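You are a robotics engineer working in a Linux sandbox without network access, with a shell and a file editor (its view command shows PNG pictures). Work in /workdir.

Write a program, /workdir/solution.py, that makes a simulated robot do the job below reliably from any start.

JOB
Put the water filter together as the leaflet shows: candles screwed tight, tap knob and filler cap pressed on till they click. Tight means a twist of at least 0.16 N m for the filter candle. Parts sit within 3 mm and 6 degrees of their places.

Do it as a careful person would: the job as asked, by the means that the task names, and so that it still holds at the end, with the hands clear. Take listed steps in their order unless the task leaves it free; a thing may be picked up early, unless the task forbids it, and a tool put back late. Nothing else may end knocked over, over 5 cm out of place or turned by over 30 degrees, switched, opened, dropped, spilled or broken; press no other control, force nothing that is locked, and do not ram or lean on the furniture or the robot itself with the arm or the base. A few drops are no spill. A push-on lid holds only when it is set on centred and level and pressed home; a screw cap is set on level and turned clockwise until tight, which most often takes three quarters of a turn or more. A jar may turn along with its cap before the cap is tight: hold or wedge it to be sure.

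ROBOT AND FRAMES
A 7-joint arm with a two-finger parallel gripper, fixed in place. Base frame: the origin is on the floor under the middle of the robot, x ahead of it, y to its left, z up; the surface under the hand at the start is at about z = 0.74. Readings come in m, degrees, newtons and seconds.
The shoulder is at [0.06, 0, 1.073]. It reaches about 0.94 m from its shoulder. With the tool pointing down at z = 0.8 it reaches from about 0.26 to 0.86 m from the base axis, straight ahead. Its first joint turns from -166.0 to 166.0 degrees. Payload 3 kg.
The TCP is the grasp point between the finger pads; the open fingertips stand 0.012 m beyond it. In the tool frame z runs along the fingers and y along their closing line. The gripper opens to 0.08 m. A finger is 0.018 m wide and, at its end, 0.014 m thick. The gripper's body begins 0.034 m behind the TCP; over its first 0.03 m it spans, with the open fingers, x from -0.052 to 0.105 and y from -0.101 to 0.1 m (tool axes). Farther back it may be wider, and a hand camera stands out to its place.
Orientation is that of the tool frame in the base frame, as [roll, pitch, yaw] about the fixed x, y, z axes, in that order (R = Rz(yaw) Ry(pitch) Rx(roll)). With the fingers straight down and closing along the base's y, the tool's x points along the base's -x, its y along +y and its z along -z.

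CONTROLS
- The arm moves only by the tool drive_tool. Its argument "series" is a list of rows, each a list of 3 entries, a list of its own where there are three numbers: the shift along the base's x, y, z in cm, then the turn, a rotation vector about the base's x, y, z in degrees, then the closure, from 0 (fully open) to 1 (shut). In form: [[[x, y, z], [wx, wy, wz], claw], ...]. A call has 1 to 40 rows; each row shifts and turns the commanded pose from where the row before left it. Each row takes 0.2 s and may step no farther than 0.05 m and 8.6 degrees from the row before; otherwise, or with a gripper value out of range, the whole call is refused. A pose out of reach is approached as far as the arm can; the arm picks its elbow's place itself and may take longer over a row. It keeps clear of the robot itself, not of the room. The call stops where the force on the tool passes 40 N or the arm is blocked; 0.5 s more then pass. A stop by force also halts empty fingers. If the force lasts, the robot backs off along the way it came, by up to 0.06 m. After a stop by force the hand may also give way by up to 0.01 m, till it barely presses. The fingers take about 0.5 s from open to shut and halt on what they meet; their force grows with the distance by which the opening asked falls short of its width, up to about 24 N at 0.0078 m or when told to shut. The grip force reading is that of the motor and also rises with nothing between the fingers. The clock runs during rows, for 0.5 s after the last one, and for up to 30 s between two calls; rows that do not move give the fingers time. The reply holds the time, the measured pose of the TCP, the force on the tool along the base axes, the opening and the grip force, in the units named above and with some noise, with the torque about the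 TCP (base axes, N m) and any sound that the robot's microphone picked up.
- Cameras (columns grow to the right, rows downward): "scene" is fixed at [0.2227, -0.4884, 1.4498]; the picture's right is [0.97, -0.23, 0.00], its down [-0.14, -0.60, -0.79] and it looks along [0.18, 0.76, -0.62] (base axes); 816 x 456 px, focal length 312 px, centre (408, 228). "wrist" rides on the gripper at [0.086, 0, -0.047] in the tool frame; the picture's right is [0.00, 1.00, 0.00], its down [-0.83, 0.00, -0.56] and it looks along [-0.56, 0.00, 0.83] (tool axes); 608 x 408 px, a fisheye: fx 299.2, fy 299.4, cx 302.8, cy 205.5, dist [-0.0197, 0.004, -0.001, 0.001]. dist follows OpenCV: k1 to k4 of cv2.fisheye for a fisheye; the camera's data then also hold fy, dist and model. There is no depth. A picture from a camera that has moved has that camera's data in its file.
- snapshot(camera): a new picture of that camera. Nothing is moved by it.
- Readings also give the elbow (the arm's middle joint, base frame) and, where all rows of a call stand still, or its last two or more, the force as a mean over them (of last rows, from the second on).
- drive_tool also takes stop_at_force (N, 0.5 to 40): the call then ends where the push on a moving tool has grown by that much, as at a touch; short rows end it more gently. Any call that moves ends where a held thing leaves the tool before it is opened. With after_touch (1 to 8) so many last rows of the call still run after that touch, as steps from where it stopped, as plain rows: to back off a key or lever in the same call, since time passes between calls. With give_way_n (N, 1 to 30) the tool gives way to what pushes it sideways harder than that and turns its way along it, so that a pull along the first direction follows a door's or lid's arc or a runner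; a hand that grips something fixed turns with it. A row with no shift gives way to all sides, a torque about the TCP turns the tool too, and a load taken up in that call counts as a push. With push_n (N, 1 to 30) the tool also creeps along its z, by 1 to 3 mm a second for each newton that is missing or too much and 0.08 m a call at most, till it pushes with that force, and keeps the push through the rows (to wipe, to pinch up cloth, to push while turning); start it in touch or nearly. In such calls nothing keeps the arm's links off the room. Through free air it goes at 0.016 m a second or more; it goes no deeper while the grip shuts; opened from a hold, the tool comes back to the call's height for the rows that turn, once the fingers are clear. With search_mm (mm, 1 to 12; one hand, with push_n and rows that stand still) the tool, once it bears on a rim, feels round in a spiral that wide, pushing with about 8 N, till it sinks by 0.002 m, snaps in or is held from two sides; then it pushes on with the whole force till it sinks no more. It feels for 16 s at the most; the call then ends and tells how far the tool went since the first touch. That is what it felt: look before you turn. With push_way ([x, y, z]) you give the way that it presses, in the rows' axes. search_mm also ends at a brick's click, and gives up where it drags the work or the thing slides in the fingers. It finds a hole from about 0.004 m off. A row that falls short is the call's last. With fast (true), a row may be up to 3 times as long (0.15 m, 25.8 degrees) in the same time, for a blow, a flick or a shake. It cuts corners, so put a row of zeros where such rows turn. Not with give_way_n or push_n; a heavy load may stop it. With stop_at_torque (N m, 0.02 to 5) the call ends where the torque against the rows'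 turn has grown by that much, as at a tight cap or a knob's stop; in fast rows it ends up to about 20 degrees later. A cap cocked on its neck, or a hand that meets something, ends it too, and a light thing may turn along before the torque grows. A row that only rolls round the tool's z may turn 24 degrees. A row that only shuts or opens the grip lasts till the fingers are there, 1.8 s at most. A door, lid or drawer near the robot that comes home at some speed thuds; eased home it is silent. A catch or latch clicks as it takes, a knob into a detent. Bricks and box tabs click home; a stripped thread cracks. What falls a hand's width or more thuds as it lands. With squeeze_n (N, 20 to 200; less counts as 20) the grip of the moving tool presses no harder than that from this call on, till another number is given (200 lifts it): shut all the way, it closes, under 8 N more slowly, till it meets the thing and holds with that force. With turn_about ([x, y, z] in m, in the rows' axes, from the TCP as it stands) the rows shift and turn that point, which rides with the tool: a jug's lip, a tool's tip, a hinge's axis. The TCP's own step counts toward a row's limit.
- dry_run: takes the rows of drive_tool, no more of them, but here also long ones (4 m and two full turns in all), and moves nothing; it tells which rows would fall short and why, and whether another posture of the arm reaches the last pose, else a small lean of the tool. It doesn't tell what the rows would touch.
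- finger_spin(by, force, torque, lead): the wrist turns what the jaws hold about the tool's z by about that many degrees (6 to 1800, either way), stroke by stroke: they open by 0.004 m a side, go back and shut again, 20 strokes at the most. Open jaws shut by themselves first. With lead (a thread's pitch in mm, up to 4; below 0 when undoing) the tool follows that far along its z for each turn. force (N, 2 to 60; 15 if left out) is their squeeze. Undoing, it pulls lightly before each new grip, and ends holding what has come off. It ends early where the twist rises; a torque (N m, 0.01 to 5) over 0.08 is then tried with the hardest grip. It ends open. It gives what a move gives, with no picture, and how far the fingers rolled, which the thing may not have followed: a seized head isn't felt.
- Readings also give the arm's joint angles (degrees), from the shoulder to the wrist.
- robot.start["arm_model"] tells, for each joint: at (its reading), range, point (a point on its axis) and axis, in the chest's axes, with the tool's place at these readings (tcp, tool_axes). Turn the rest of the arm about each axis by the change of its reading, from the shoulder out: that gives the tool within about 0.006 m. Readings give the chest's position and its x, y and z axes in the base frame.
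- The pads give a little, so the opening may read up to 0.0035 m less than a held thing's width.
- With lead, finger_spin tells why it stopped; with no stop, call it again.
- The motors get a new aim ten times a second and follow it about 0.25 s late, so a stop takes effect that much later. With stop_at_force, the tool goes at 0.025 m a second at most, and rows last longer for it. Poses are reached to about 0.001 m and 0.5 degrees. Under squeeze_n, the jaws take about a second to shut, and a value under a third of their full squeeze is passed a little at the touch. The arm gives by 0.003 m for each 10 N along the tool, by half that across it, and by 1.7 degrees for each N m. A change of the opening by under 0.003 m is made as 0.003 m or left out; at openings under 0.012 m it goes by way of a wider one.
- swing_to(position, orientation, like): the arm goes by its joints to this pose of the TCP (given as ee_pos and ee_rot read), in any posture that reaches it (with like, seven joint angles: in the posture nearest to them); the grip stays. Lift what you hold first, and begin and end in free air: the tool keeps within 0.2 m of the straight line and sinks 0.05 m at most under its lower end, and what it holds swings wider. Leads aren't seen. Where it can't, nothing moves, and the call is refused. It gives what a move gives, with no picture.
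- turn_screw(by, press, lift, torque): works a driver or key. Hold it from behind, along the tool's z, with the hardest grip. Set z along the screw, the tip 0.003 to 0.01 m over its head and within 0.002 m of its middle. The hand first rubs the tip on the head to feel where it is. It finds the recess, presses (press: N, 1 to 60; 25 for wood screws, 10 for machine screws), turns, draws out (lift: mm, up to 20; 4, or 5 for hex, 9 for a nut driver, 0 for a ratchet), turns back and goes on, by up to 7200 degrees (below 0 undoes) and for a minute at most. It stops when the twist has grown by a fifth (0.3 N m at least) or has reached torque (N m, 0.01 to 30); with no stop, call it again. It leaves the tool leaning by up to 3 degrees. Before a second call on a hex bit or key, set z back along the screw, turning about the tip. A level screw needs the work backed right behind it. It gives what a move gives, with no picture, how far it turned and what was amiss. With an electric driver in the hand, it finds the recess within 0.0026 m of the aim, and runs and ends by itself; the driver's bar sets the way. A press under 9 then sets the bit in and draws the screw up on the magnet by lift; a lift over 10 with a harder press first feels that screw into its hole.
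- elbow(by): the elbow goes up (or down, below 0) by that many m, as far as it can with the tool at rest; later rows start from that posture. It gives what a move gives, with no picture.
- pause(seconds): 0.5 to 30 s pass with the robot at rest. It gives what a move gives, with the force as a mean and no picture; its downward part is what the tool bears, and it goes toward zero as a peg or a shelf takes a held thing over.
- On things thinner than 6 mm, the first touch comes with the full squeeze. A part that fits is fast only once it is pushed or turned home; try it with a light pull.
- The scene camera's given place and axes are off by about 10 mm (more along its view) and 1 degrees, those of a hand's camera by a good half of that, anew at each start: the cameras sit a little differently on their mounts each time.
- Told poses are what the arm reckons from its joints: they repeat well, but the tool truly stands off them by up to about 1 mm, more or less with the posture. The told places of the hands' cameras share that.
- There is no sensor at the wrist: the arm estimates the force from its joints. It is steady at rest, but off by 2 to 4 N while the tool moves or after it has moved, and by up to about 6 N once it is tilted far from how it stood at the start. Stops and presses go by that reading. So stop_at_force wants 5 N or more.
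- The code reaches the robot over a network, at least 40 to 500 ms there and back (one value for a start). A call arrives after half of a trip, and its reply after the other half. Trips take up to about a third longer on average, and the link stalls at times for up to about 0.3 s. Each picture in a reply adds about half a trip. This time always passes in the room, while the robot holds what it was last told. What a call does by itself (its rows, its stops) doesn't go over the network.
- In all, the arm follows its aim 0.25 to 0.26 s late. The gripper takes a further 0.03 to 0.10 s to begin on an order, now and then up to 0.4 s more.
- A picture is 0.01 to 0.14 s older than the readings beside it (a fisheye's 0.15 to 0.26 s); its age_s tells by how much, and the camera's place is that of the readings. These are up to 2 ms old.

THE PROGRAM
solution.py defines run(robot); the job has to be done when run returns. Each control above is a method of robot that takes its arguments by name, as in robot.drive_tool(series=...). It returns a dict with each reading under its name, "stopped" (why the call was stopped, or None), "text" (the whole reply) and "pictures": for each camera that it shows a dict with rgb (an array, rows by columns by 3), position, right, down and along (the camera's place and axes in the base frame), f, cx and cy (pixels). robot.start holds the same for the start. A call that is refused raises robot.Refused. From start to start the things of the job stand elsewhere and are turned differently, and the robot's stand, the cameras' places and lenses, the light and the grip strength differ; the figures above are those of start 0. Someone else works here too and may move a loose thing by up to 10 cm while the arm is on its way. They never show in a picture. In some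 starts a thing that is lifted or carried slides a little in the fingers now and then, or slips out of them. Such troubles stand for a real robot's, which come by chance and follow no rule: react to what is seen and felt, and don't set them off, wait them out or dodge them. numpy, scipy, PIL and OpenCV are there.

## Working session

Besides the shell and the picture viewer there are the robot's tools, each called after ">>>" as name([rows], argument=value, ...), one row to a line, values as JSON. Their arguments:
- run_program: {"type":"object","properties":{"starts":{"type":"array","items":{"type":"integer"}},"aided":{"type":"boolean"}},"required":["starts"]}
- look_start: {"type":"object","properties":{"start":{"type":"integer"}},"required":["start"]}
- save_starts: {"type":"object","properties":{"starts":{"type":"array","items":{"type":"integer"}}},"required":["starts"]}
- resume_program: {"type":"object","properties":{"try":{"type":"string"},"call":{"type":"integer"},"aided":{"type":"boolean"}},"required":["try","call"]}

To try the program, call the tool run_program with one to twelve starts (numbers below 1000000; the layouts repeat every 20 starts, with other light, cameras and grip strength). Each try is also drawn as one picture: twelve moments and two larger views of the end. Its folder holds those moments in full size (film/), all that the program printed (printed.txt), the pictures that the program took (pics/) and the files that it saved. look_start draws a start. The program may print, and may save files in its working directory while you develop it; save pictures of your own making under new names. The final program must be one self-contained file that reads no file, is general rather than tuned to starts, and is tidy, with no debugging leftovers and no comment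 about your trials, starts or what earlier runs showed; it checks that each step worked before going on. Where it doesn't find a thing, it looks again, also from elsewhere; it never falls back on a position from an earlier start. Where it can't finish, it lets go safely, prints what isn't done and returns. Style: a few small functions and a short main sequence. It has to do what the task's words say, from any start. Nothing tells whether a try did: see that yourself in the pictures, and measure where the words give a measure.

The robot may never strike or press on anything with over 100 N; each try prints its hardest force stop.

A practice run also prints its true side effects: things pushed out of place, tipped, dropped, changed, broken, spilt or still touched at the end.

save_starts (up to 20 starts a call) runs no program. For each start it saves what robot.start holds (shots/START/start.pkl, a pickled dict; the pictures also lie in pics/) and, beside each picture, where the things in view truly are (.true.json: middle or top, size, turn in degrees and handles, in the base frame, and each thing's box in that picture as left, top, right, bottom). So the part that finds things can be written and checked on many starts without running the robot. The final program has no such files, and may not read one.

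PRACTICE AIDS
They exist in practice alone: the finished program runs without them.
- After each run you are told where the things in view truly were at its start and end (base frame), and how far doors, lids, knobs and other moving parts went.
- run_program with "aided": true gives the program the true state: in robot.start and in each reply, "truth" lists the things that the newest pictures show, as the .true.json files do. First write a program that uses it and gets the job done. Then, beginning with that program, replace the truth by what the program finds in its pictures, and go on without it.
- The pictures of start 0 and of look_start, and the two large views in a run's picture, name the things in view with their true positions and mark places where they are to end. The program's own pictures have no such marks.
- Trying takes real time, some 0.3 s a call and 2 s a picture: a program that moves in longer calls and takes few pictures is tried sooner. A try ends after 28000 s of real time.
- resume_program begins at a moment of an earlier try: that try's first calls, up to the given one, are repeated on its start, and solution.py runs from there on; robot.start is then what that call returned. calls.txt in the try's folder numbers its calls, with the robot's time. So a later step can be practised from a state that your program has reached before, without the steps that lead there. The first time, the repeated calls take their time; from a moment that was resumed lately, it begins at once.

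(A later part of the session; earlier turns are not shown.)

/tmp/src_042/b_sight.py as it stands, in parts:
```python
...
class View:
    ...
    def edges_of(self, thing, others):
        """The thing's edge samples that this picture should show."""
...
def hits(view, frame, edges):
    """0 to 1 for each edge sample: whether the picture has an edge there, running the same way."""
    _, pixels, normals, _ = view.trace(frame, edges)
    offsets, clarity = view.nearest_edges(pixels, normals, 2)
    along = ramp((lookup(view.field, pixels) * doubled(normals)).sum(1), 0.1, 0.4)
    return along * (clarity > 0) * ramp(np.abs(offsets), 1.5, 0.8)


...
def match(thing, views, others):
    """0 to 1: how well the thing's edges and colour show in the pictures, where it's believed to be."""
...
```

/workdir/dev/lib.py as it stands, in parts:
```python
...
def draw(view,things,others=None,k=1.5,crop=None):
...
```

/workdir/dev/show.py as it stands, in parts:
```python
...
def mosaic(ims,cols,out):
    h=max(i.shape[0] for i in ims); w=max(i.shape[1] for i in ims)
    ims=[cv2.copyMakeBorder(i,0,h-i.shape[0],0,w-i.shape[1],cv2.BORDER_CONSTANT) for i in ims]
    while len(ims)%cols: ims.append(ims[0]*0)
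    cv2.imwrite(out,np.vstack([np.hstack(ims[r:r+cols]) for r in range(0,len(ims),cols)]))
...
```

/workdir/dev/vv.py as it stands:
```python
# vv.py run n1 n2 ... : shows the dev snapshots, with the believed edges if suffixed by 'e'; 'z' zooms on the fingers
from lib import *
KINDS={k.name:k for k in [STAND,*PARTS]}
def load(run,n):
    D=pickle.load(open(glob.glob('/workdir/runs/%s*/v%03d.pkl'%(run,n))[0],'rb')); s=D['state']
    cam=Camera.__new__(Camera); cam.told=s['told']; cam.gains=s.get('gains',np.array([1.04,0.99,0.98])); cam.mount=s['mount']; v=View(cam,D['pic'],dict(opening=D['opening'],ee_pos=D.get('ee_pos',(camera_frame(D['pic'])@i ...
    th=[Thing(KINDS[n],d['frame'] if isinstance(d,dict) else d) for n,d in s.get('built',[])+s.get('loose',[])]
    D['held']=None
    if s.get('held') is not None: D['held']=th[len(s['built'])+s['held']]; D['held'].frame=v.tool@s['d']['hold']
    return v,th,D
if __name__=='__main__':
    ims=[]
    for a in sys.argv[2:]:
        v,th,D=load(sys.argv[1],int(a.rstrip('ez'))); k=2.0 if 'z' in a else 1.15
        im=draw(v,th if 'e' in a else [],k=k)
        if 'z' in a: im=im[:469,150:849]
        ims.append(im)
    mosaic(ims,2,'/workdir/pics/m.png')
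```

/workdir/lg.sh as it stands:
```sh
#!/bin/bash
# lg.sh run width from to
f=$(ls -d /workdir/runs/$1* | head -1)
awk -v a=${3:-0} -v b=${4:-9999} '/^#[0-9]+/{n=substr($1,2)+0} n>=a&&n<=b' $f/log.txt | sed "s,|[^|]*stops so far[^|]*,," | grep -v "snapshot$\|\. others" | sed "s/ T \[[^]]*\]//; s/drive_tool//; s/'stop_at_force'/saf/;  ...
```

```bash
cd /workdir; ./lg.sh 044_start1008 170 150 156; ./lg.sh 044_start1000 200 205 210;  ./lg.sh 044_start1000 200 246 254;  ./lg.sh 044_start1000 200 286 293; cd dev; python3 - <<'EOF'
from vv import *
ims=[]
for run,n in (('044_start1008',154),('044_start1000',209)):
    v,th,D=load(run,n); nb=len(D['state']['built'])
    for t in th[:nb]:
        e=v.edges_of(t,th); print(run,t.kind.name,len(e),len(v.edges_of(t,[])),'m%.2f'%match(t,[v],th),'hits %.2f'%(hits(v,t.frame,e).mean() if len(e) else 0))
    ims+= [draw(v,[],k=1.15),draw(v,th[:nb],th,k=1.15)]
mosaic(ims,2,'/workdir/pics/m.png')
EOF
```

```text
#150 {} t355 p [0.3557, 0.7754, 0.8017] F [-0.2, 0.3, 0.0] o3.0 
#151 {} t357 p [0.3556, 0.7747, 0.8317] F [0.1, 0.7, -2.6] o3.0 
 . load 0 1.6 px 0.00 tank m0.61 S [-237.4 72.4 30.1] up [0.4 1.] yaw -26.8 H [13.9 -45.9 59.4] err [-0.4 -0.1 0.5] tilt 0
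#153 {} t363 p [0.4825, 0.5388, 1.0111] F [0.1, 1.2, -2.2] o3.0 
 . load 0 0.4 px 0.00 tank m0.69 S [-1.8 -0.1 210.6] up [0.3 0.] yaw -0.5 H [14. -45.8 59.2] err [-0.3 0.7 1.] tilt 1
 . MISHAP tank m0.00 S [0.2 -0.5 84.] up [-0. -0.] yaw -0.3 H [51.7 -43.8 180.1] err [-0.5 0.1 0.4] tilt 0
#155 {} t369 p [0.3551, 0.777, 0.8398] F [-0.8, 0.1, -2.2] o3.0 
 . load 0 0.6 px 0.00 tank m0.62 S [-239.4 74.8 39.3] up [0.5 -0.1] yaw -26.7 H [14.1 -45.7 59.2] err [-0.5 0.5 0.7] tilt 1
#205 {saf: 6} t489 p [0.4855, 0.5347, 0.9877] F [-0.7, 1.9, -1.2] o2.9 
#206 {saf: 6} t492 p [0.4854, 0.5342, 0.9878] F [-0.3, 1.0, -1.6] o2.9 
 . load 0 0.9 px 0.00 tank m0.78 S [0.5 -2. 185.6] up [-0.3 0.] yaw 0.2 H [12.6 -47. 61.6] err [-5.8 6.1 -1.2] tilt 1
#208 {saf: 5} t494 p [0.4852, 0.5339, 0.9846] F [-0.1, 0.4, -0.6] o2.9  4: FORCE
 . in [-0.1 -0.3 10.6] tank m0.00 S [0.6 -1.9 182.8] up [-0.4 -0.3] yaw -0.0 H [12. -46.9 61.7] err [-6.8 6.9 -1.] tilt 1
#209 {} t496 p [0.4851, 0.5341, 1.0129] F [-0.4, 0.4, -2.6] o2.9 
 . MISHAP tank m0.00 S [-0.1 -0.6 84.] up [-0. -0.] yaw 0.1 H [49.9 -51.3 182.2] err [-0.1 0.1 -0.8] tilt 0
#210 {} t502 p [0.3433, 0.7802, 0.8419] F [0.0, 2.3, -2.5] o2.9 
 . confirm rival 0.95 washer m0.95 S [175.4 -127.1 0.] up [0. 0.] yaw -0.0 H [0.2 1.5 100.8] err [-0.3 0.8 -0.8] tilt 0
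#247 {saf: 6} t603 p [0.5484, 0.3582, 0.7551] F [-0.1, 1.3, 0.2] o50.9 
#248 {saf: 6} t606 p [0.5494, 0.3587, 0.7561] F [-0.6, 1.5, -0.1] o50.9 
 . confirm rival 0.85 washer m0.85 S [175.2 -126.7 0.] up [0. 0.] yaw -0.0 H [-0.7 0. 16.9] err [-0.2 1.2 -0.8] tilt 0
 . joint washer m0.93 S [175.3 -127. 0.] up [0. 0.] yaw -0.0 H [-0.4 -0.1 16.9] err [-0.3 0.9 -0.8] tilt 0
#250 {} t608 p [0.5495, 0.3587, 0.7562] F [-0.7, 1.5, 0.0] o30.1 | 3: the held thing left the tool; the commanded pose is now the measured one
#251 {} t610 p [0.5495, 0.3587, 0.7562] F [-0.7, 1.4, 0.0] o30.1 
#252 {} t612 p [0.5496, 0.3588, 0.786] F [-0.2, 0.6, -1.1] o30.1 
 . load 0 3.2 px 0.00 washer m0.72 S [175.3 -126.3 30.7] up [0. 0.4] yaw -0.0 H [-0.9 -0. 16.1] err [0.2 1.4 -1.1] tilt 1
#254 {} t618 p [0.4736, 0.6122, 0.9797] F [-1.2, 1.5, -0.9] o30.1 
#286 {} t689 p [0.6433, 0.2699, 0.8395] F [1.4, 0.6, -0.1] o51.7 
 . confirm rival 0.96 washer m0.96 S [303.4 -123.7 -0.] up [0. 0.] yaw -0.0 H [0.6 0.3 100.3] err [-0.3 0.7 -0.8] tilt 0
#288 {saf: 6} t695 p [0.643, 0.2698, 0.7567] F [-1.1, 1.5, 0.4] o51.7 
 . confirm rival 0.84 washer m0.84 S [303.4 -123.3 -0.] up [0. 0.] yaw -0.0 H [-0.7 1. 17.5] err [-0. 1. -0.8] tilt 0
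 . joint washer m0.92 S [303.4 -123.6 -0.] up [0. 0.] yaw -0.0 H [-0.4 1. 17.5] err [-0.2 0.7 -0.8] tilt 0
#290 {} t698 p [0.643, 0.2697, 0.7567] F [-1.3, 1.8, 0.3] o25.9 | 3: the held thing left the tool; the commanded pose is now the measured one
#291 {} t699 p [0.643, 0.2697, 0.7567] F [-1.2, 1.6, 0.3] o26.1 
#292 {} t701 p [0.643, 0.2697, 0.7567] F [-1.4, 1.5, 0.5] o51.1 
 . MISHAP washer m0.00 S [303.4 -123.6 -0.] up [0. 0.] yaw -0.0 H [-0.4 1.1 17.5] err [-0.2 0.7 -0.8] tilt 0
#293 {} t703 p [0.6425, 0.2701, 0.8065] F [-0.2, 0.4, -0.4] o51.1 
044_start1008 stand 0 568 m0.00 hits 0.00
044_start1008 drip dish 0 247 m0.00 hits 0.00
044_start1008 drip grid 0 236 m0.00 hits 0.00
044_start1008 lower tank 0 995 m0.00 hits 0.00
044_start1008 tap knob 0 75 m0.00 hits 0.00
044_start1008 mineral cartridge 0 188 m0.00 hits 0.00Traceback (most recent call last):
  File "<stdin>", line 4, in <module>
  File "/workdir/dev/vv.py", line 5, in load
    D=pickle.load(open(glob.glob('/workdir/runs/%s*/v%03d.pkl'%(run,n))[0],'rb')); s=D['state']
                       ~~~~~~~~~~~~~~~~~~~~~~~~~~~~~~~~~~~~~~~~~~~~~~~~^^^
IndexError: list index out of range
```

View /workdir/pics/m.png

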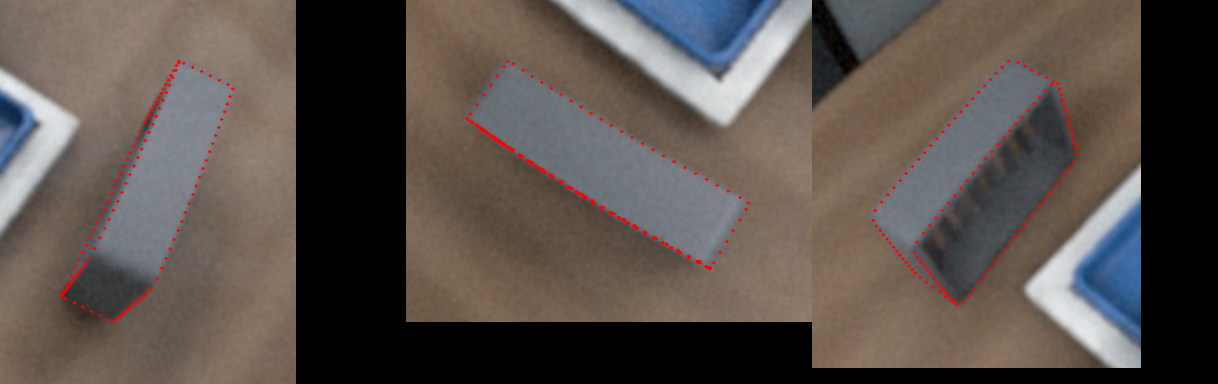

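```bash
cd /workdir; ./lg.sh 044_start1000 170 180 204; ls runs/044_start1000 | grep -E "^v(18|19|20|21)" | tr '\n' ' '
```

```text
#180 {saf: 6} t441 p [0.4859, 0.5347, 0.9868] F [-1.1, 2.3, -1.8] o2.9 
#181 {saf: 6} t444 p [0.4856, 0.5358, 0.987] F [-0.3, 1.6, -2.2] o2.9 
#182 {saf: 6} t446 p [0.4856, 0.5354, 0.9875] F [-0.2, 0.4, -1.6] o2.9 
 . load 0 0.4 px 0.00 tank m0.80 S [-0.3 -0.7 186.2] up [-0.3 -0.2] yaw 0.1 H [11.4 -46.6 61.4] err [-6.5 6.5 -0.6] tilt 0
#184 {saf: 5} t449 p [0.4864, 0.5354, 0.9851] F [0.5, 2.5, -1.6] o2.9  4: FORCE
 . in [0.4 0. 11.8] tank m0.00 S [0.3 -0.2 183.8] up [0.1 -0.] yaw -0.5 H [11.3 -46.5 61.4] err [-6.4 6.2 -1.] tilt 0
#185 {} t451 p [0.4861, 0.5352, 1.0128] F [0.9, -0.1, -2.6] o2.9 
 . load 0 1.3 px -0.58 tank m0.77 S [0.3 -0.2 211.4] up [-0.5 -0.4] yaw 0.1 H [11.8 -46.8 61.6] err [-5.9 6.3 -0.4] tilt 1
 . base tank m0.82 S [-0.2 -0.6 84.] up [-0. -0.] yaw 0.0 H [45.6 -45.7 184.4] err [-0.2 0.2 -0.8] tilt 0
#187 {saf: 6} t455 p [0.4866, 0.5346, 0.9874] F [-0.1, 0.2, -1.8] o2.9 
 . load 0 1.2 px -0.67 tank m0.81 S [1.5 -0.5 185.8] up [-0.5 -0.2] yaw -0.4 H [11.8 -46.7 61.6] err [-6.1 6.4 -1.] tilt 1
#189 {saf: 5} t457 p [0.4872, 0.5345, 0.9843] F [0.3, 0.2, -0.7] o2.9  4: FORCE
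 . in [0.3 0.1 11.] tank m0.00 S [1.8 -0.4 182.9] up [-0.3 0.1] yaw -0.2 H [11.3 -46.5 61.4] err [-6.6 7.2 -0.9] tilt 1
#190 {} t460 p [0.4867, 0.5341, 1.0121] F [0.8, 0.1, -2.9] o2.9 
 . load 0 2.3 px -0.43 tank m0.78 S [2.3 -0.3 210.5] up [-0.8 -0.7] yaw -0.4 H [12.1 -47. 61.6] err [-5.8 6.9 -1.3] tilt 1
 . base tank m0.75 S [-0.1 -0.6 84.] up [-0. -0.] yaw 0.1 H [43.7 -46. 184.2] err [-0.1 0.1 -0.8] tilt 0
#192 {saf: 6} t463 p [0.4861, 0.5359, 0.9884] F [0.1, 1.2, -2.0] o2.9 
#193 {saf: 6} t466 p [0.4851, 0.5364, 0.9879] F [0.4, 0.3, -2.2] o2.9 
#194 {saf: 6} t469 p [0.4848, 0.5361, 0.9885] F [-0.1, 0.9, -2.4] o2.9 
#195 {saf: 6} t472 p [0.4852, 0.5361, 0.9883] F [0.7, 1.6, -3.4] o2.9 
 . load 0 0.1 px 0.00 tank m0.79 S [-1.2 -0.8 186.2] up [-0.2 0.1] yaw 0.1 H [12.2 -46.9 61.6] err [-6. 6.1 -0.6] tilt 1
#197 {saf: 5} t474 p [0.4861, 0.5361, 0.9844] F [-0.2, 1.7, -1.6] o2.9  4: FORCE
 . in [0.8 0. 10.4] tank m0.00 S [-0.2 0.3 182.6] up [-0.5 -0.3] yaw -0.0 H [12. -46.9 61.7] err [-5.8 6.1 -1.2] tilt 1
#198 {} t476 p [0.4848, 0.5361, 1.0132] F [-0.3, 1.6, -1.7] o2.9 
 . load 0 0.5 px 0.00 tank m0.80 S [-2. -1.1 211.] up [0.2 0.1] yaw -0.0 H [12.2 -47. 61.7] err [-6.6 6.2 -0.8] tilt 1
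 . base tank m0.80 S [-0.1 -0.6 84.] up [-0. -0.] yaw 0.1 H [50.6 -48.5 182.8] err [-0.1 0.1 -0.8] tilt 0
#200 {saf: 6} t480 p [0.4871, 0.5358, 0.9884] F [0.0, 0.8, -1.8] o2.9 
 . load 0 1.0 px 0.00 tank m0.82 S [0.3 0.1 186.1] up [-0.2 0.2] yaw 0.4 H [12.6 -46.9 61.6] err [-6.2 6.7 -0.7] tilt 1
#202 {saf: 5} t483 p [0.4879, 0.5368, 0.9847] F [0.8, 0.8, 0.0] o2.9  4: FORCE
 . in [0.7 0.7 10.7] tank m0.00 S [0.2 2. 182.9] up [-0.5 -0.3] yaw 0.5 H [12. -46.9 61.7] err [-6.4 7. -0.9] tilt 1
#203 {} t485 p [0.4868, 0.5359, 1.0126] F [-0.4, 0.3, -1.6] o2.9 
 . load 0 0.7 px 0.00 tank m0.80 S [-1.1 -0.3 210.1] up [0.4 0.5] yaw 0.4 H [12.2 -47. 61.7] err [-6.1 6.2 -0.7] tilt 1
 . base tank m0.76 S [-0.1 -0.6 84.] up [-0. -0.] yaw 0.1 H [50.1 -48.5 182.] err [-0.1 0.1 -0.8] tilt 0
v183.pkl v186.pkl v188.pkl v191.pkl v196.pkl v199.pkl v201.pkl v204.pkl v207.pkl v211.pkl v216.pkl v218.pkl 
```

```bash
cd /workdir; cat build.sh; cat src/e_job.py
```

```text
#!/bin/bash
# ./build.sh        final program;   ./build.sh dev "cfg lines"   with the development harness
cd /workdir
if [ "$1" = dev ]; then cat src/*.py dev/debug.py > solution.py; echo -e "$2" > dev/cfg.py
else cat src/*.py | grep -v '^ *note(' > solution.py; fi
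python3 -m py_compile solution.py; rm -rf __pycache__


# ---------------------------------------------------------------- the robot at the bench

class Job:
    """The arm with its camera, what's known of the bench, and the part in the hand."""

    def __init__(self, robot):
        self.robot, self.arm = robot, Arm(robot)
        self.camera = Camera(self.arm.tool, robot.start["pictures"]["wrist"])
        self.home, self.site, self.bench = self.arm.tool, None, None
        self.held = self.hold = self.taken_from = None

    def look(self):
        return View(self.camera, self.robot.snapshot(camera="wrist")["pictures"]["wrist"], self.arm.reading)

    def boxes(self):
        """The hand and its load, as boxes in the tool frame."""
        boxes = hand_boxes(max(self.arm.opening, STROKE * (1 - self.arm.closure)))
        if self.held:
            load = carry(self.hold, self.held.kind.cloud)
            boxes = np.vstack([boxes, [[load.min(0), load.max(0)]]])
        return boxes

    def safe_height(self):
        """The tool's height at which hand and load pass over any loose part, wherever that has been put."""
        tallest = max((thing.kind.box[1, 2] for thing in self.bench.loose if thing is not self.held), default=0)
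        return self.site[2, 3] + tallest + self.boxes()[:, 1, 2].max() + 0.015

    def travel(self, goal):
        """Goes to the pose, over all that's in the way. On a short way a flat part is kept too low to turn over if it falls."""
        start, boxes, way = self.arm.aim, self.boxes(), norm((goal - self.arm.aim)[:2, 3])
        room, low = self.bench.room([self.held], start, goal), self.held and self.held.kind in (DISH, GRID) and way < 0.22
        lowest = max(start[2, 3], goal[2, 3], 0 if low or way < 0.015 else self.safe_height())
        for height in lowest + np.arange(0, 0.35, 0.015):
            route = [within_reach(nudged(end, Z * (height - end[2, 3]))) for end in (start, goal)]
            if all(room.clearance(tool, boxes) > (0.006 if low else 0.02) for tool in leg(*route, 0.1)):
                break
        self.arm.cross(*route, within_reach(goal))

    def visit(self, tool):
        """Goes with open fingers to the pose, or as far above it as keeps the hand clear."""
        self.arm.closure = 0
        while self.bench.room([], tool).clearance(within_reach(tool), hand_boxes(STROKE)) < 0.025:
            tool = nudged(tool, Z * 0.02)
        self.travel(tool)

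    def look_from(self, tool):
        self.visit(tool) if self.bench else self.arm.cross(tool)
        return self.look()


# ---------------------------------------------------------------- finding what stands where

BENCH = 0.74
SURE = 0.45
SURVEY = [((-210, -40, 270), 100, 0), ((-130, -60, 250), 5, -12), ((0, -170, 290), 90, 10),
          ((140, -110, 260), 175, 0), ((230, -130, 250), 90, -12), ((220, -130, 230), 20, 12)]


def survey_poses(site, sideways=0):
    yaw = bearing(site[:3, 0])
    return [facing(carry(site, np.add(place, [sideways, 0, 0]) * MM), yaw + heading, lean) for place, heading, lean in SURVEY]


def poses_round(place):
    outward = bearing(place - SHOULDER)
    return [facing([*place[:2], BENCH + 0.19], outward + turn) @ shift(20) for turn in (-60, 30, 120)]


def find_stand(job):
    start = bearing(job.home[:3, 3] - SHOULDER)
    for ahead in start, start - 45, start + 45:
        place = SHOULDER + 0.42 * spin(Z, ahead)[:3, 0] + 0.03 * Z
        views = [job.look_from(facing(place, ahead + turn, 10)) for turn in (-45, 0, 45)]
        area = pose([*SHOULDER[:2], BENCH], Z * (ahead - 90)) @ shift(y=550), 1.6, 0.8
        stand, found = find(STAND, views, area, [], 4 * MM)
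        note("stand", stand, found)
        if found > 0.35:
            return stand
    raise Trouble("the stand isn't in sight")


def calibrate(stand, views):
    """Finds the camera's mount from where each picture alone shows the stand."""
    for span, step in (27, 3), (9, 1.5):
        rows, misses = [np.diag([0, 0, 0.1, 0, 0, 0])], [np.zeros(6)]
        for view in views:
            seen = Thing(STAND, stand.frame)
            best_of(seen, [view], [], around(seen.frame, [(axis, span, step) for axis in (X, Y, Z)]))
            fit([seen], [view], [], np.array([20, 20, 20, 0.5, 0.5, 3]), (6, 4, 3))
            weight = match(seen, [view], []) ** 2
            rows.append(weight * np.c_[np.eye(3), -view.frame[:3, :3]])
            misses.append(weight * (seen.place - stand.place))
        change = np.linalg.lstsq(np.vstack(rows), np.concatenate(misses), rcond=None)[0]
        stand.frame = nudged(stand.frame, change[:3])
        views[0].camera.mount = views[0].camera.mount @ pose(change[3:])
        fit([stand], views, [], ON_BENCH, (6, 4, 3, 2), calibrate=True)


def survey(job):
    """Finds the stand, calibrates the camera on it, and finds every part."""
    for _ in range(3):
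        job.camera.mount = job.camera.told
        stand = find_stand(job)
        views = [job.look_from(tool) for tool in survey_poses(stand.frame)]
        calibrate(stand, views)
        note("calibrated %s" % np.round([match(stand, [view], []) for view in views], 2), stand, match(stand, views, []))
        if min(match(stand, [view], []) for view in views) > 0.25:
            break
    job.site, job.bench = stand.frame, Bench([stand], [])
    missing = take_stock(job, views, PARTS)
    fit(job.bench.things, views, job.bench.things, ON_BENCH, (3, 2, 1.5, 1.5), calibrate=True)
    job.site = stand.frame
    search(job, missing)
    job.bench = Bench([stand], job.bench.loose)


def take_stock(job, views, missing):
    """Brings the bench up to date from the pictures; returns the kinds of the parts that are still missing."""
    bench, area = job.bench, (job.site @ shift(30, -20), 1.04, 0.56)
    for thing in [thing for thing in bench.loose if in_view(thing, views, bench.things)]:
        if settle(thing, views, bench.things) < SURE:
            note("gone", thing, match(thing, views, bench.things))
            bench.loose.remove(thing)
            missing = [*missing, thing.kind]
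    unseen = []
    for kind in sorted(missing, key=[STAND, *PARTS].index):
        finder = find if kind is STAND or job.taken_from is None else find_again
        thing, found = finder(kind, views, area, bench.loose if kind is STAND else bench.things)
        note("found " + kind.name, thing, found)
        if found < SURE:
            unseen.append(kind)
        elif kind is STAND:
            bench.move_filter(thing.frame)
            fit(bench.built, views, bench.things, ON_BENCH)
        else:
            bench.loose.append(thing)
    return unseen


def search(job, missing, *first_rounds):
    """Looks from one round of poses after another until no part is missing."""
    for tools in [*first_rounds, *(survey_poses(job.site, sideways) for sideways in (50, -50, 0))]:
        if missing:
            missing = take_stock(job, [job.look_from(tool) for tool in tools], missing)
    if missing:
        raise Trouble(f"no {missing[0].name} is in sight")


def at_seat(job, thing, seat):
    """Looks for the part at its seat, where it may also lie askew; tells whether it's there."""
    things, views = job.bench.things, []
    for swing, tip in (0, 0), (40, 24 if thing.kind is WASHER else 8):
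        if swing:
            job.travel(nudged(job.arm.aim, turn=Z * swing * np.sign(45 - wrist_turn(job.arm.aim))))
        views.append(job.look())
        fits = []
        for frame in around(seat, turns=[(X, tip, 8), (Y, tip, 8)]):
            thing.frame = nudged(frame, Z * (seat[2, 3] - carry(frame, thing.kind.cloud)[:, 2].min()))
            best_of(thing, views, things, around(thing.frame, [(axis, 6 if tip else 3, 1.5) for axis in (X, Y, Z)]))
            fit([thing], views, things, FREE)
            fits.append((match(thing, views, things) - tilt(thing.frame) / 100, thing.frame))
        found, thing.frame = max(fits, key=lambda result: result[0])
        off = inv(seat) @ thing.frame
        note("seated %s %.1f" % ((off[:3, 3] / MM).round(1), tilt(off)), thing, found)
        if found > 0.52 and norm(off[:3, 3]) < 3 * MM and tilt(off) < 3:
            break
    return found > 0.4 and off[2, 3] > -4 * MM


def locate(job, thing, step):
    """Finds a part that has been let go, lost or moved: at the step's seat, or else on the bench."""
    place, seat = thing.place, job.bench.seat(step)
    if thing not in job.bench.loose:
        search(job, [STAND])
    elif thing.kind is not step.kind or norm((place - seat[:3, 3])[:2]) > 0.06 or not at_seat(job, thing, seat):
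        job.bench.loose.remove(thing)
        search(job, [thing.kind], poses_round(place))


# ---------------------------------------------------------------- taking a part

class Mishap(Exception):
    """A thing isn't where it was believed to be."""


def confirm(job, thing):
    """Looks whether the loose thing is still in its place, and fits it there; returns the picture."""
    view, before = job.look(), thing.frame
    others = [other for other in job.bench.things if other is not thing]
    if uncovered(thing, view, others) < 0.4:
        return view
    found, rival = settle(thing, [view], others), find(thing.kind, [view], (before, 0.3, 0.3), others)[1]
    note("confirm rival %.2f" % rival, thing, found)
    if found < max(0.33, rival - 0.15):
        thing.frame = before
        raise Mishap(thing)
    return view


def fit_load(thing, view, things):
    """Fits the held thing as it sat, or else as it sits after sliding down or swinging between the pads."""
    start, pinch, edges = thing.frame, view.tool @ shift(z=8), view.edges_of(thing, things)
    swivels = thing.kind is COVER  # it's held by its round neck
    doubt = np.array([1, 0.05, 1, 1, 2, 1 if swivels else 0.1])
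    fit([thing], [view], things, doubt, about=pinch)
    firm, thing.frame = thing.frame, start
    best_of(thing, [view], things, around(start, [(Z, 9, 1)], [(pinch[:3, 1], 9, 1), (Z, 8 * swivels, 1)], pinch[:3, 3]))
    fit([thing], [view], things, doubt, about=pinch)
    slid = gain(view, edges, firm, thing.frame)
    if slid < 0.05:
        thing.frame = firm
    note("load %d %.1f px %.2f" % (slid >= 0.05, drift(thing, view, start), slid), thing, match(thing, [view], things))
    return match(thing, [view], things)


def track_load(job, slack=2):
    """Looks whether the held part is still there, and whether it has slid by over `slack` pixels; returns the picture."""
    thing, view, things = job.held, job.look(), job.bench.things
    kept = thing.frame = view.tool @ job.hold
    if not job.arm.holds:
        job.held = None
        raise Mishap(thing)
    if len(view.edges_of(thing, things)) > 20 and fit_load(thing, view, things) < 0.25:
        raise Mishap(thing)
    if drift(thing, view, kept) > slack:
        job.hold = inv(view.tool) @ thing.frame
    return view


def approach(job, thing, grip):
    """Brings the open fingers round the thing, which is looked at from above and again from there."""
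    hover = nudged(thing.frame @ grip.entry, Z * 0.075)
    job.travel(nudged(hover, Z * max(job.safe_height() - hover[2, 3], 0)))
    above = confirm(job, thing)
    seen = thing.frame
    for _ in range(3):
        aimed = thing.frame
        arrived = job.arm.align(aimed @ grip.entry, 1 * MM)
        near = confirm(job, thing)
        if norm((thing.frame - seen)[:3, 3]) < 3 * MM:
            fit([thing], [above, near], job.bench.things, ON_BENCH, (2, 1.5))
            note("joint", thing, match(thing, [above, near], job.bench.things))
        if arrived and norm((thing.frame - aimed)[:3, 3]) < 1.5 * MM:
            return
    if not arrived:
        raise Mishap(thing)


def pick(job, thing, grip):
    arm = job.arm
    arm.closure = 1 - grip.opening / STROKE
    approach(job, thing, grip)
    arm.jaws(grip.squeeze)
    if not arm.holds or not -4.5 * MM < arm.opening - grip.width < 3 * MM:
        arm.jaws(grip.opening)
        raise Mishap(thing)
    miss = (inv(arm.tool) @ thing.frame @ grip.entry)[:3, 3]
    job.held, job.hold, job.taken_from = thing, pose(miss * [1, 0, 1]) @ inv(grip.tool), thing.frame
    arm.rise(0.03)
    track_load(job, slack=0)


# ---------------------------------------------------------------- putting a part in its place

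FEELS = [(0, 0), (0, 0), (1.3, 0), (-1.3, 0), (0, 1.3), (0, -1.3)]


def carry_over(job, seat, height):
    """Brings the held part over the seat, turned as suits the hand; returns the seat turned that way."""
    goal = job.bench.room([job.held], seat).best_release(job.held.kind, inv(job.hold), seat)[0]
    job.travel(nudged(goal, Z * height))
    return goal @ job.hold


def release(job):
    job.arm.jaws(max(job.arm.opening + 0.006, 0.015))
    job.held = None
    job.arm.rise(0.05)


def set_down(job, spot):
    spot = carry_over(job, spot, 0.04)
    with contextlib.suppress(Mishap):
        track_load(job)
    if job.held:
        job.arm.creep(nudged(spot @ inv(job.hold), -Z * 0.003), 5)
        job.held.frame = spot
    release(job)


def line_up(job, step, offset):
    """Brings the held part over its base, to just above where it engages; returns the hand's pose for letting go."""
    base, things, view = job.bench.base(step), job.bench.things, track_load(job)
    before = base.frame
    if uncovered(base, view, things) < 0.5 or settle(base, [view], things) < 0.35:
        base.frame = before
        fit([base], [view], things, STEADY)
        if max(match(thing, [view], things) for thing in job.bench.built) < 0.35:
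            raise Mishap(base)
    note("base", base, match(base, [view], things))
    for _ in range(3):
        goal, hold = nudged(job.bench.seat(step) @ offset @ inv(job.hold), Z * step.drop), job.hold
        job.arm.align(nudged(goal, Z * (step.rim + 0.002)), 0.4 * MM)
        track_load(job)
        if hold is job.hold:
            break
    return goal


def insert(job, step):
    """Lowers the held part into its seat. Where it catches it's pushed a little harder; off a rim it's lifted again."""
    arm, seat = job.arm, job.bench.seat(step)
    arm.clicked = False
    turn = pose(turn=turn_between(np.eye(4), inv(seat) @ carry_over(job, nudged(seat, Z * step.drop), step.rim + 0.027)))
    for feel in FEELS:
        goal = line_up(job, step, shift(*feel) @ turn)
        for force in 5, 10:
            stopped = arm.creep(nudged(goal, -Z * (0.001 if step.drop else 0.005)), force)
            job.held.frame, left = arm.tool @ job.hold, (arm.tool - goal)[2, 3]
            note("in %s" % ((arm.tool - goal)[:3, 3] / MM).round(1), job.held, 0)
            if not stopped or left < (1.2 if step.drop else 2.5) * MM:
                return release(job)
            if left > step.rim - 2 * MM:
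                break
        arm.move(nudged(goal, Z * (step.rim + 0.027)), speed=0.05)
    raise Mishap(job.bench.base(step))


def move_part(job, step):
    """Takes the step's part to its seat, or first sets aside what's in the way."""
    thing, grip, spot = job.bench.next_move(step)
    aside = spot is not None and not thing.fallen
    pick(job, thing, grip)
    insert(job, step) if spot is None else set_down(job, spot)
    confirm(job, thing) if aside else locate(job, thing, step)
    thing.aside = aside


def put_in(job, step):
    """Goes on until a picture shows the step's part in its seat, finding again whatever has moved; returns the part."""
    bench = job.bench
    for _ in range(14):
        try:
            move_part(job, step)
        except Mishap as mishap:
            note("MISHAP", mishap.args[0], 0)
            set_down(job, job.taken_from) if job.held else job.arm.rise(0.05)
            locate(job, *mishap.args, step)
        for thing in bench.loose:
            if bench.sits(thing, step):
                bench.build_in(thing, step)
                return thing
    raise Trouble(f"the {step.kind.name} doesn't get into its seat")


# ---------------------------------------------------------------- pressing on and screwing tight

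TIGHT = 0.26


def press(job, thing, tool, opening):
    """Pushes the thing down from this pose of the hand, harder at each try, until it has clicked."""
    arm = job.arm
    arm.closure = 1 - opening / STROKE
    job.travel(nudged(tool, Z * 0.015))
    arm.align(tool, 0.7 * MM)
    for force in 16, 24, 32:
        arm.creep(nudged(tool, -Z * 0.02), force)
        arm.move(nudged(arm.tool, Z * 0.0005))
        if arm.clicked:
            break
    arm.rise(0.05, 0.03)
    if not arm.clicked:
        raise Trouble(f"the {thing.kind.name} doesn't click")
    thing.frame = thing.frame @ shift(z=-2)


def press_knob(job, knob):
    """One open finger presses the knob while the hand's body keeps the light tank from tipping."""
    tank = next(thing for thing in job.bench.built if thing.kind is LOWER)
    press(job, knob, tank.frame @ facing(np.array([0, -47, 73]) * MM, 180), STROKE)


def press_cap(job, cap):
    press(job, cap, facing(carry(cap.frame, Z * 0.045), bearing(-job.arm.tool[:3, 0])), 0)


def screw(job, candle):
    """Turns the candle down its stud until it takes the twist without turning on."""
    arm, tight = job.arm, False
    tool = job.bench.room([candle], candle.frame).best_release(CANDLE, GRIPS[CANDLE][0].tool, candle.frame)[0]
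    arm.closure = 1 - 0.04 / STROKE
    job.travel(nudged(tool, Z * 0.03))
    arm.align(tool, 0.7 * MM)
    for _ in range(6):
        if not tight:
            arm.take(job.robot.finger_spin(by=1440, force=24, torque=TIGHT, lead=1.6))
            reason = arm.reading["stopped"] or ""
            slips = re.search(r"at about ([\d.]+) N m", reason)
            tight = float(slips[1]) > 0.2 if slips else "twist" in reason and arm.reading["fingers rolled"] < 30
    release(job)
    home = nudged(candle.frame, -Z * THREAD)
    if not (tight and at_seat(job, candle, home) and (candle.frame - home)[2, 3] < THREAD / 2):
        raise Trouble("a filter candle doesn't get tight")
    candle.frame = home


def assemble(job, step):
    """Does one step of the leaflet."""
    thing = put_in(job, step)
    fasten = {KNOB: press_knob, CANDLE: screw, CAP: press_cap}.get(step.kind)
    if fasten:
        fasten(job, thing)
```

```bash
cd /workdir; cat src/f_main.py; wc -l src/*
```

```text
def withdraw(job):
    """Puts back what the hand still holds, and takes the hand clear."""
    if job.held and job.arm.holds:
        job.arm.rise(0.04, 0.03)
        set_down(job, job.taken_from)
    if job.bench:
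        job.arm.rise(0.05)
        job.visit(job.home)


def run(robot):
    job, steps = Job(robot), list(STEPS)
    try:
        survey(job)
        while steps:
            step = job.bench.next_step(steps)
            assemble(job, step)
            steps.remove(step)
        print("The water filter is put together.")
    except (Trouble, Mishap, robot.Refused) as trouble:
        print(f"Stopped: {trouble}. Not fitted: {', '.join(step.kind.name for step in steps)}.")
    withdraw(job)
  252 src/a_shapes.py
  378 src/b_sight.py
  133 src/c_arm.py
  244 src/d_plan.py
  415 src/e_job.py
   24 src/f_main.py
 1446 total
```

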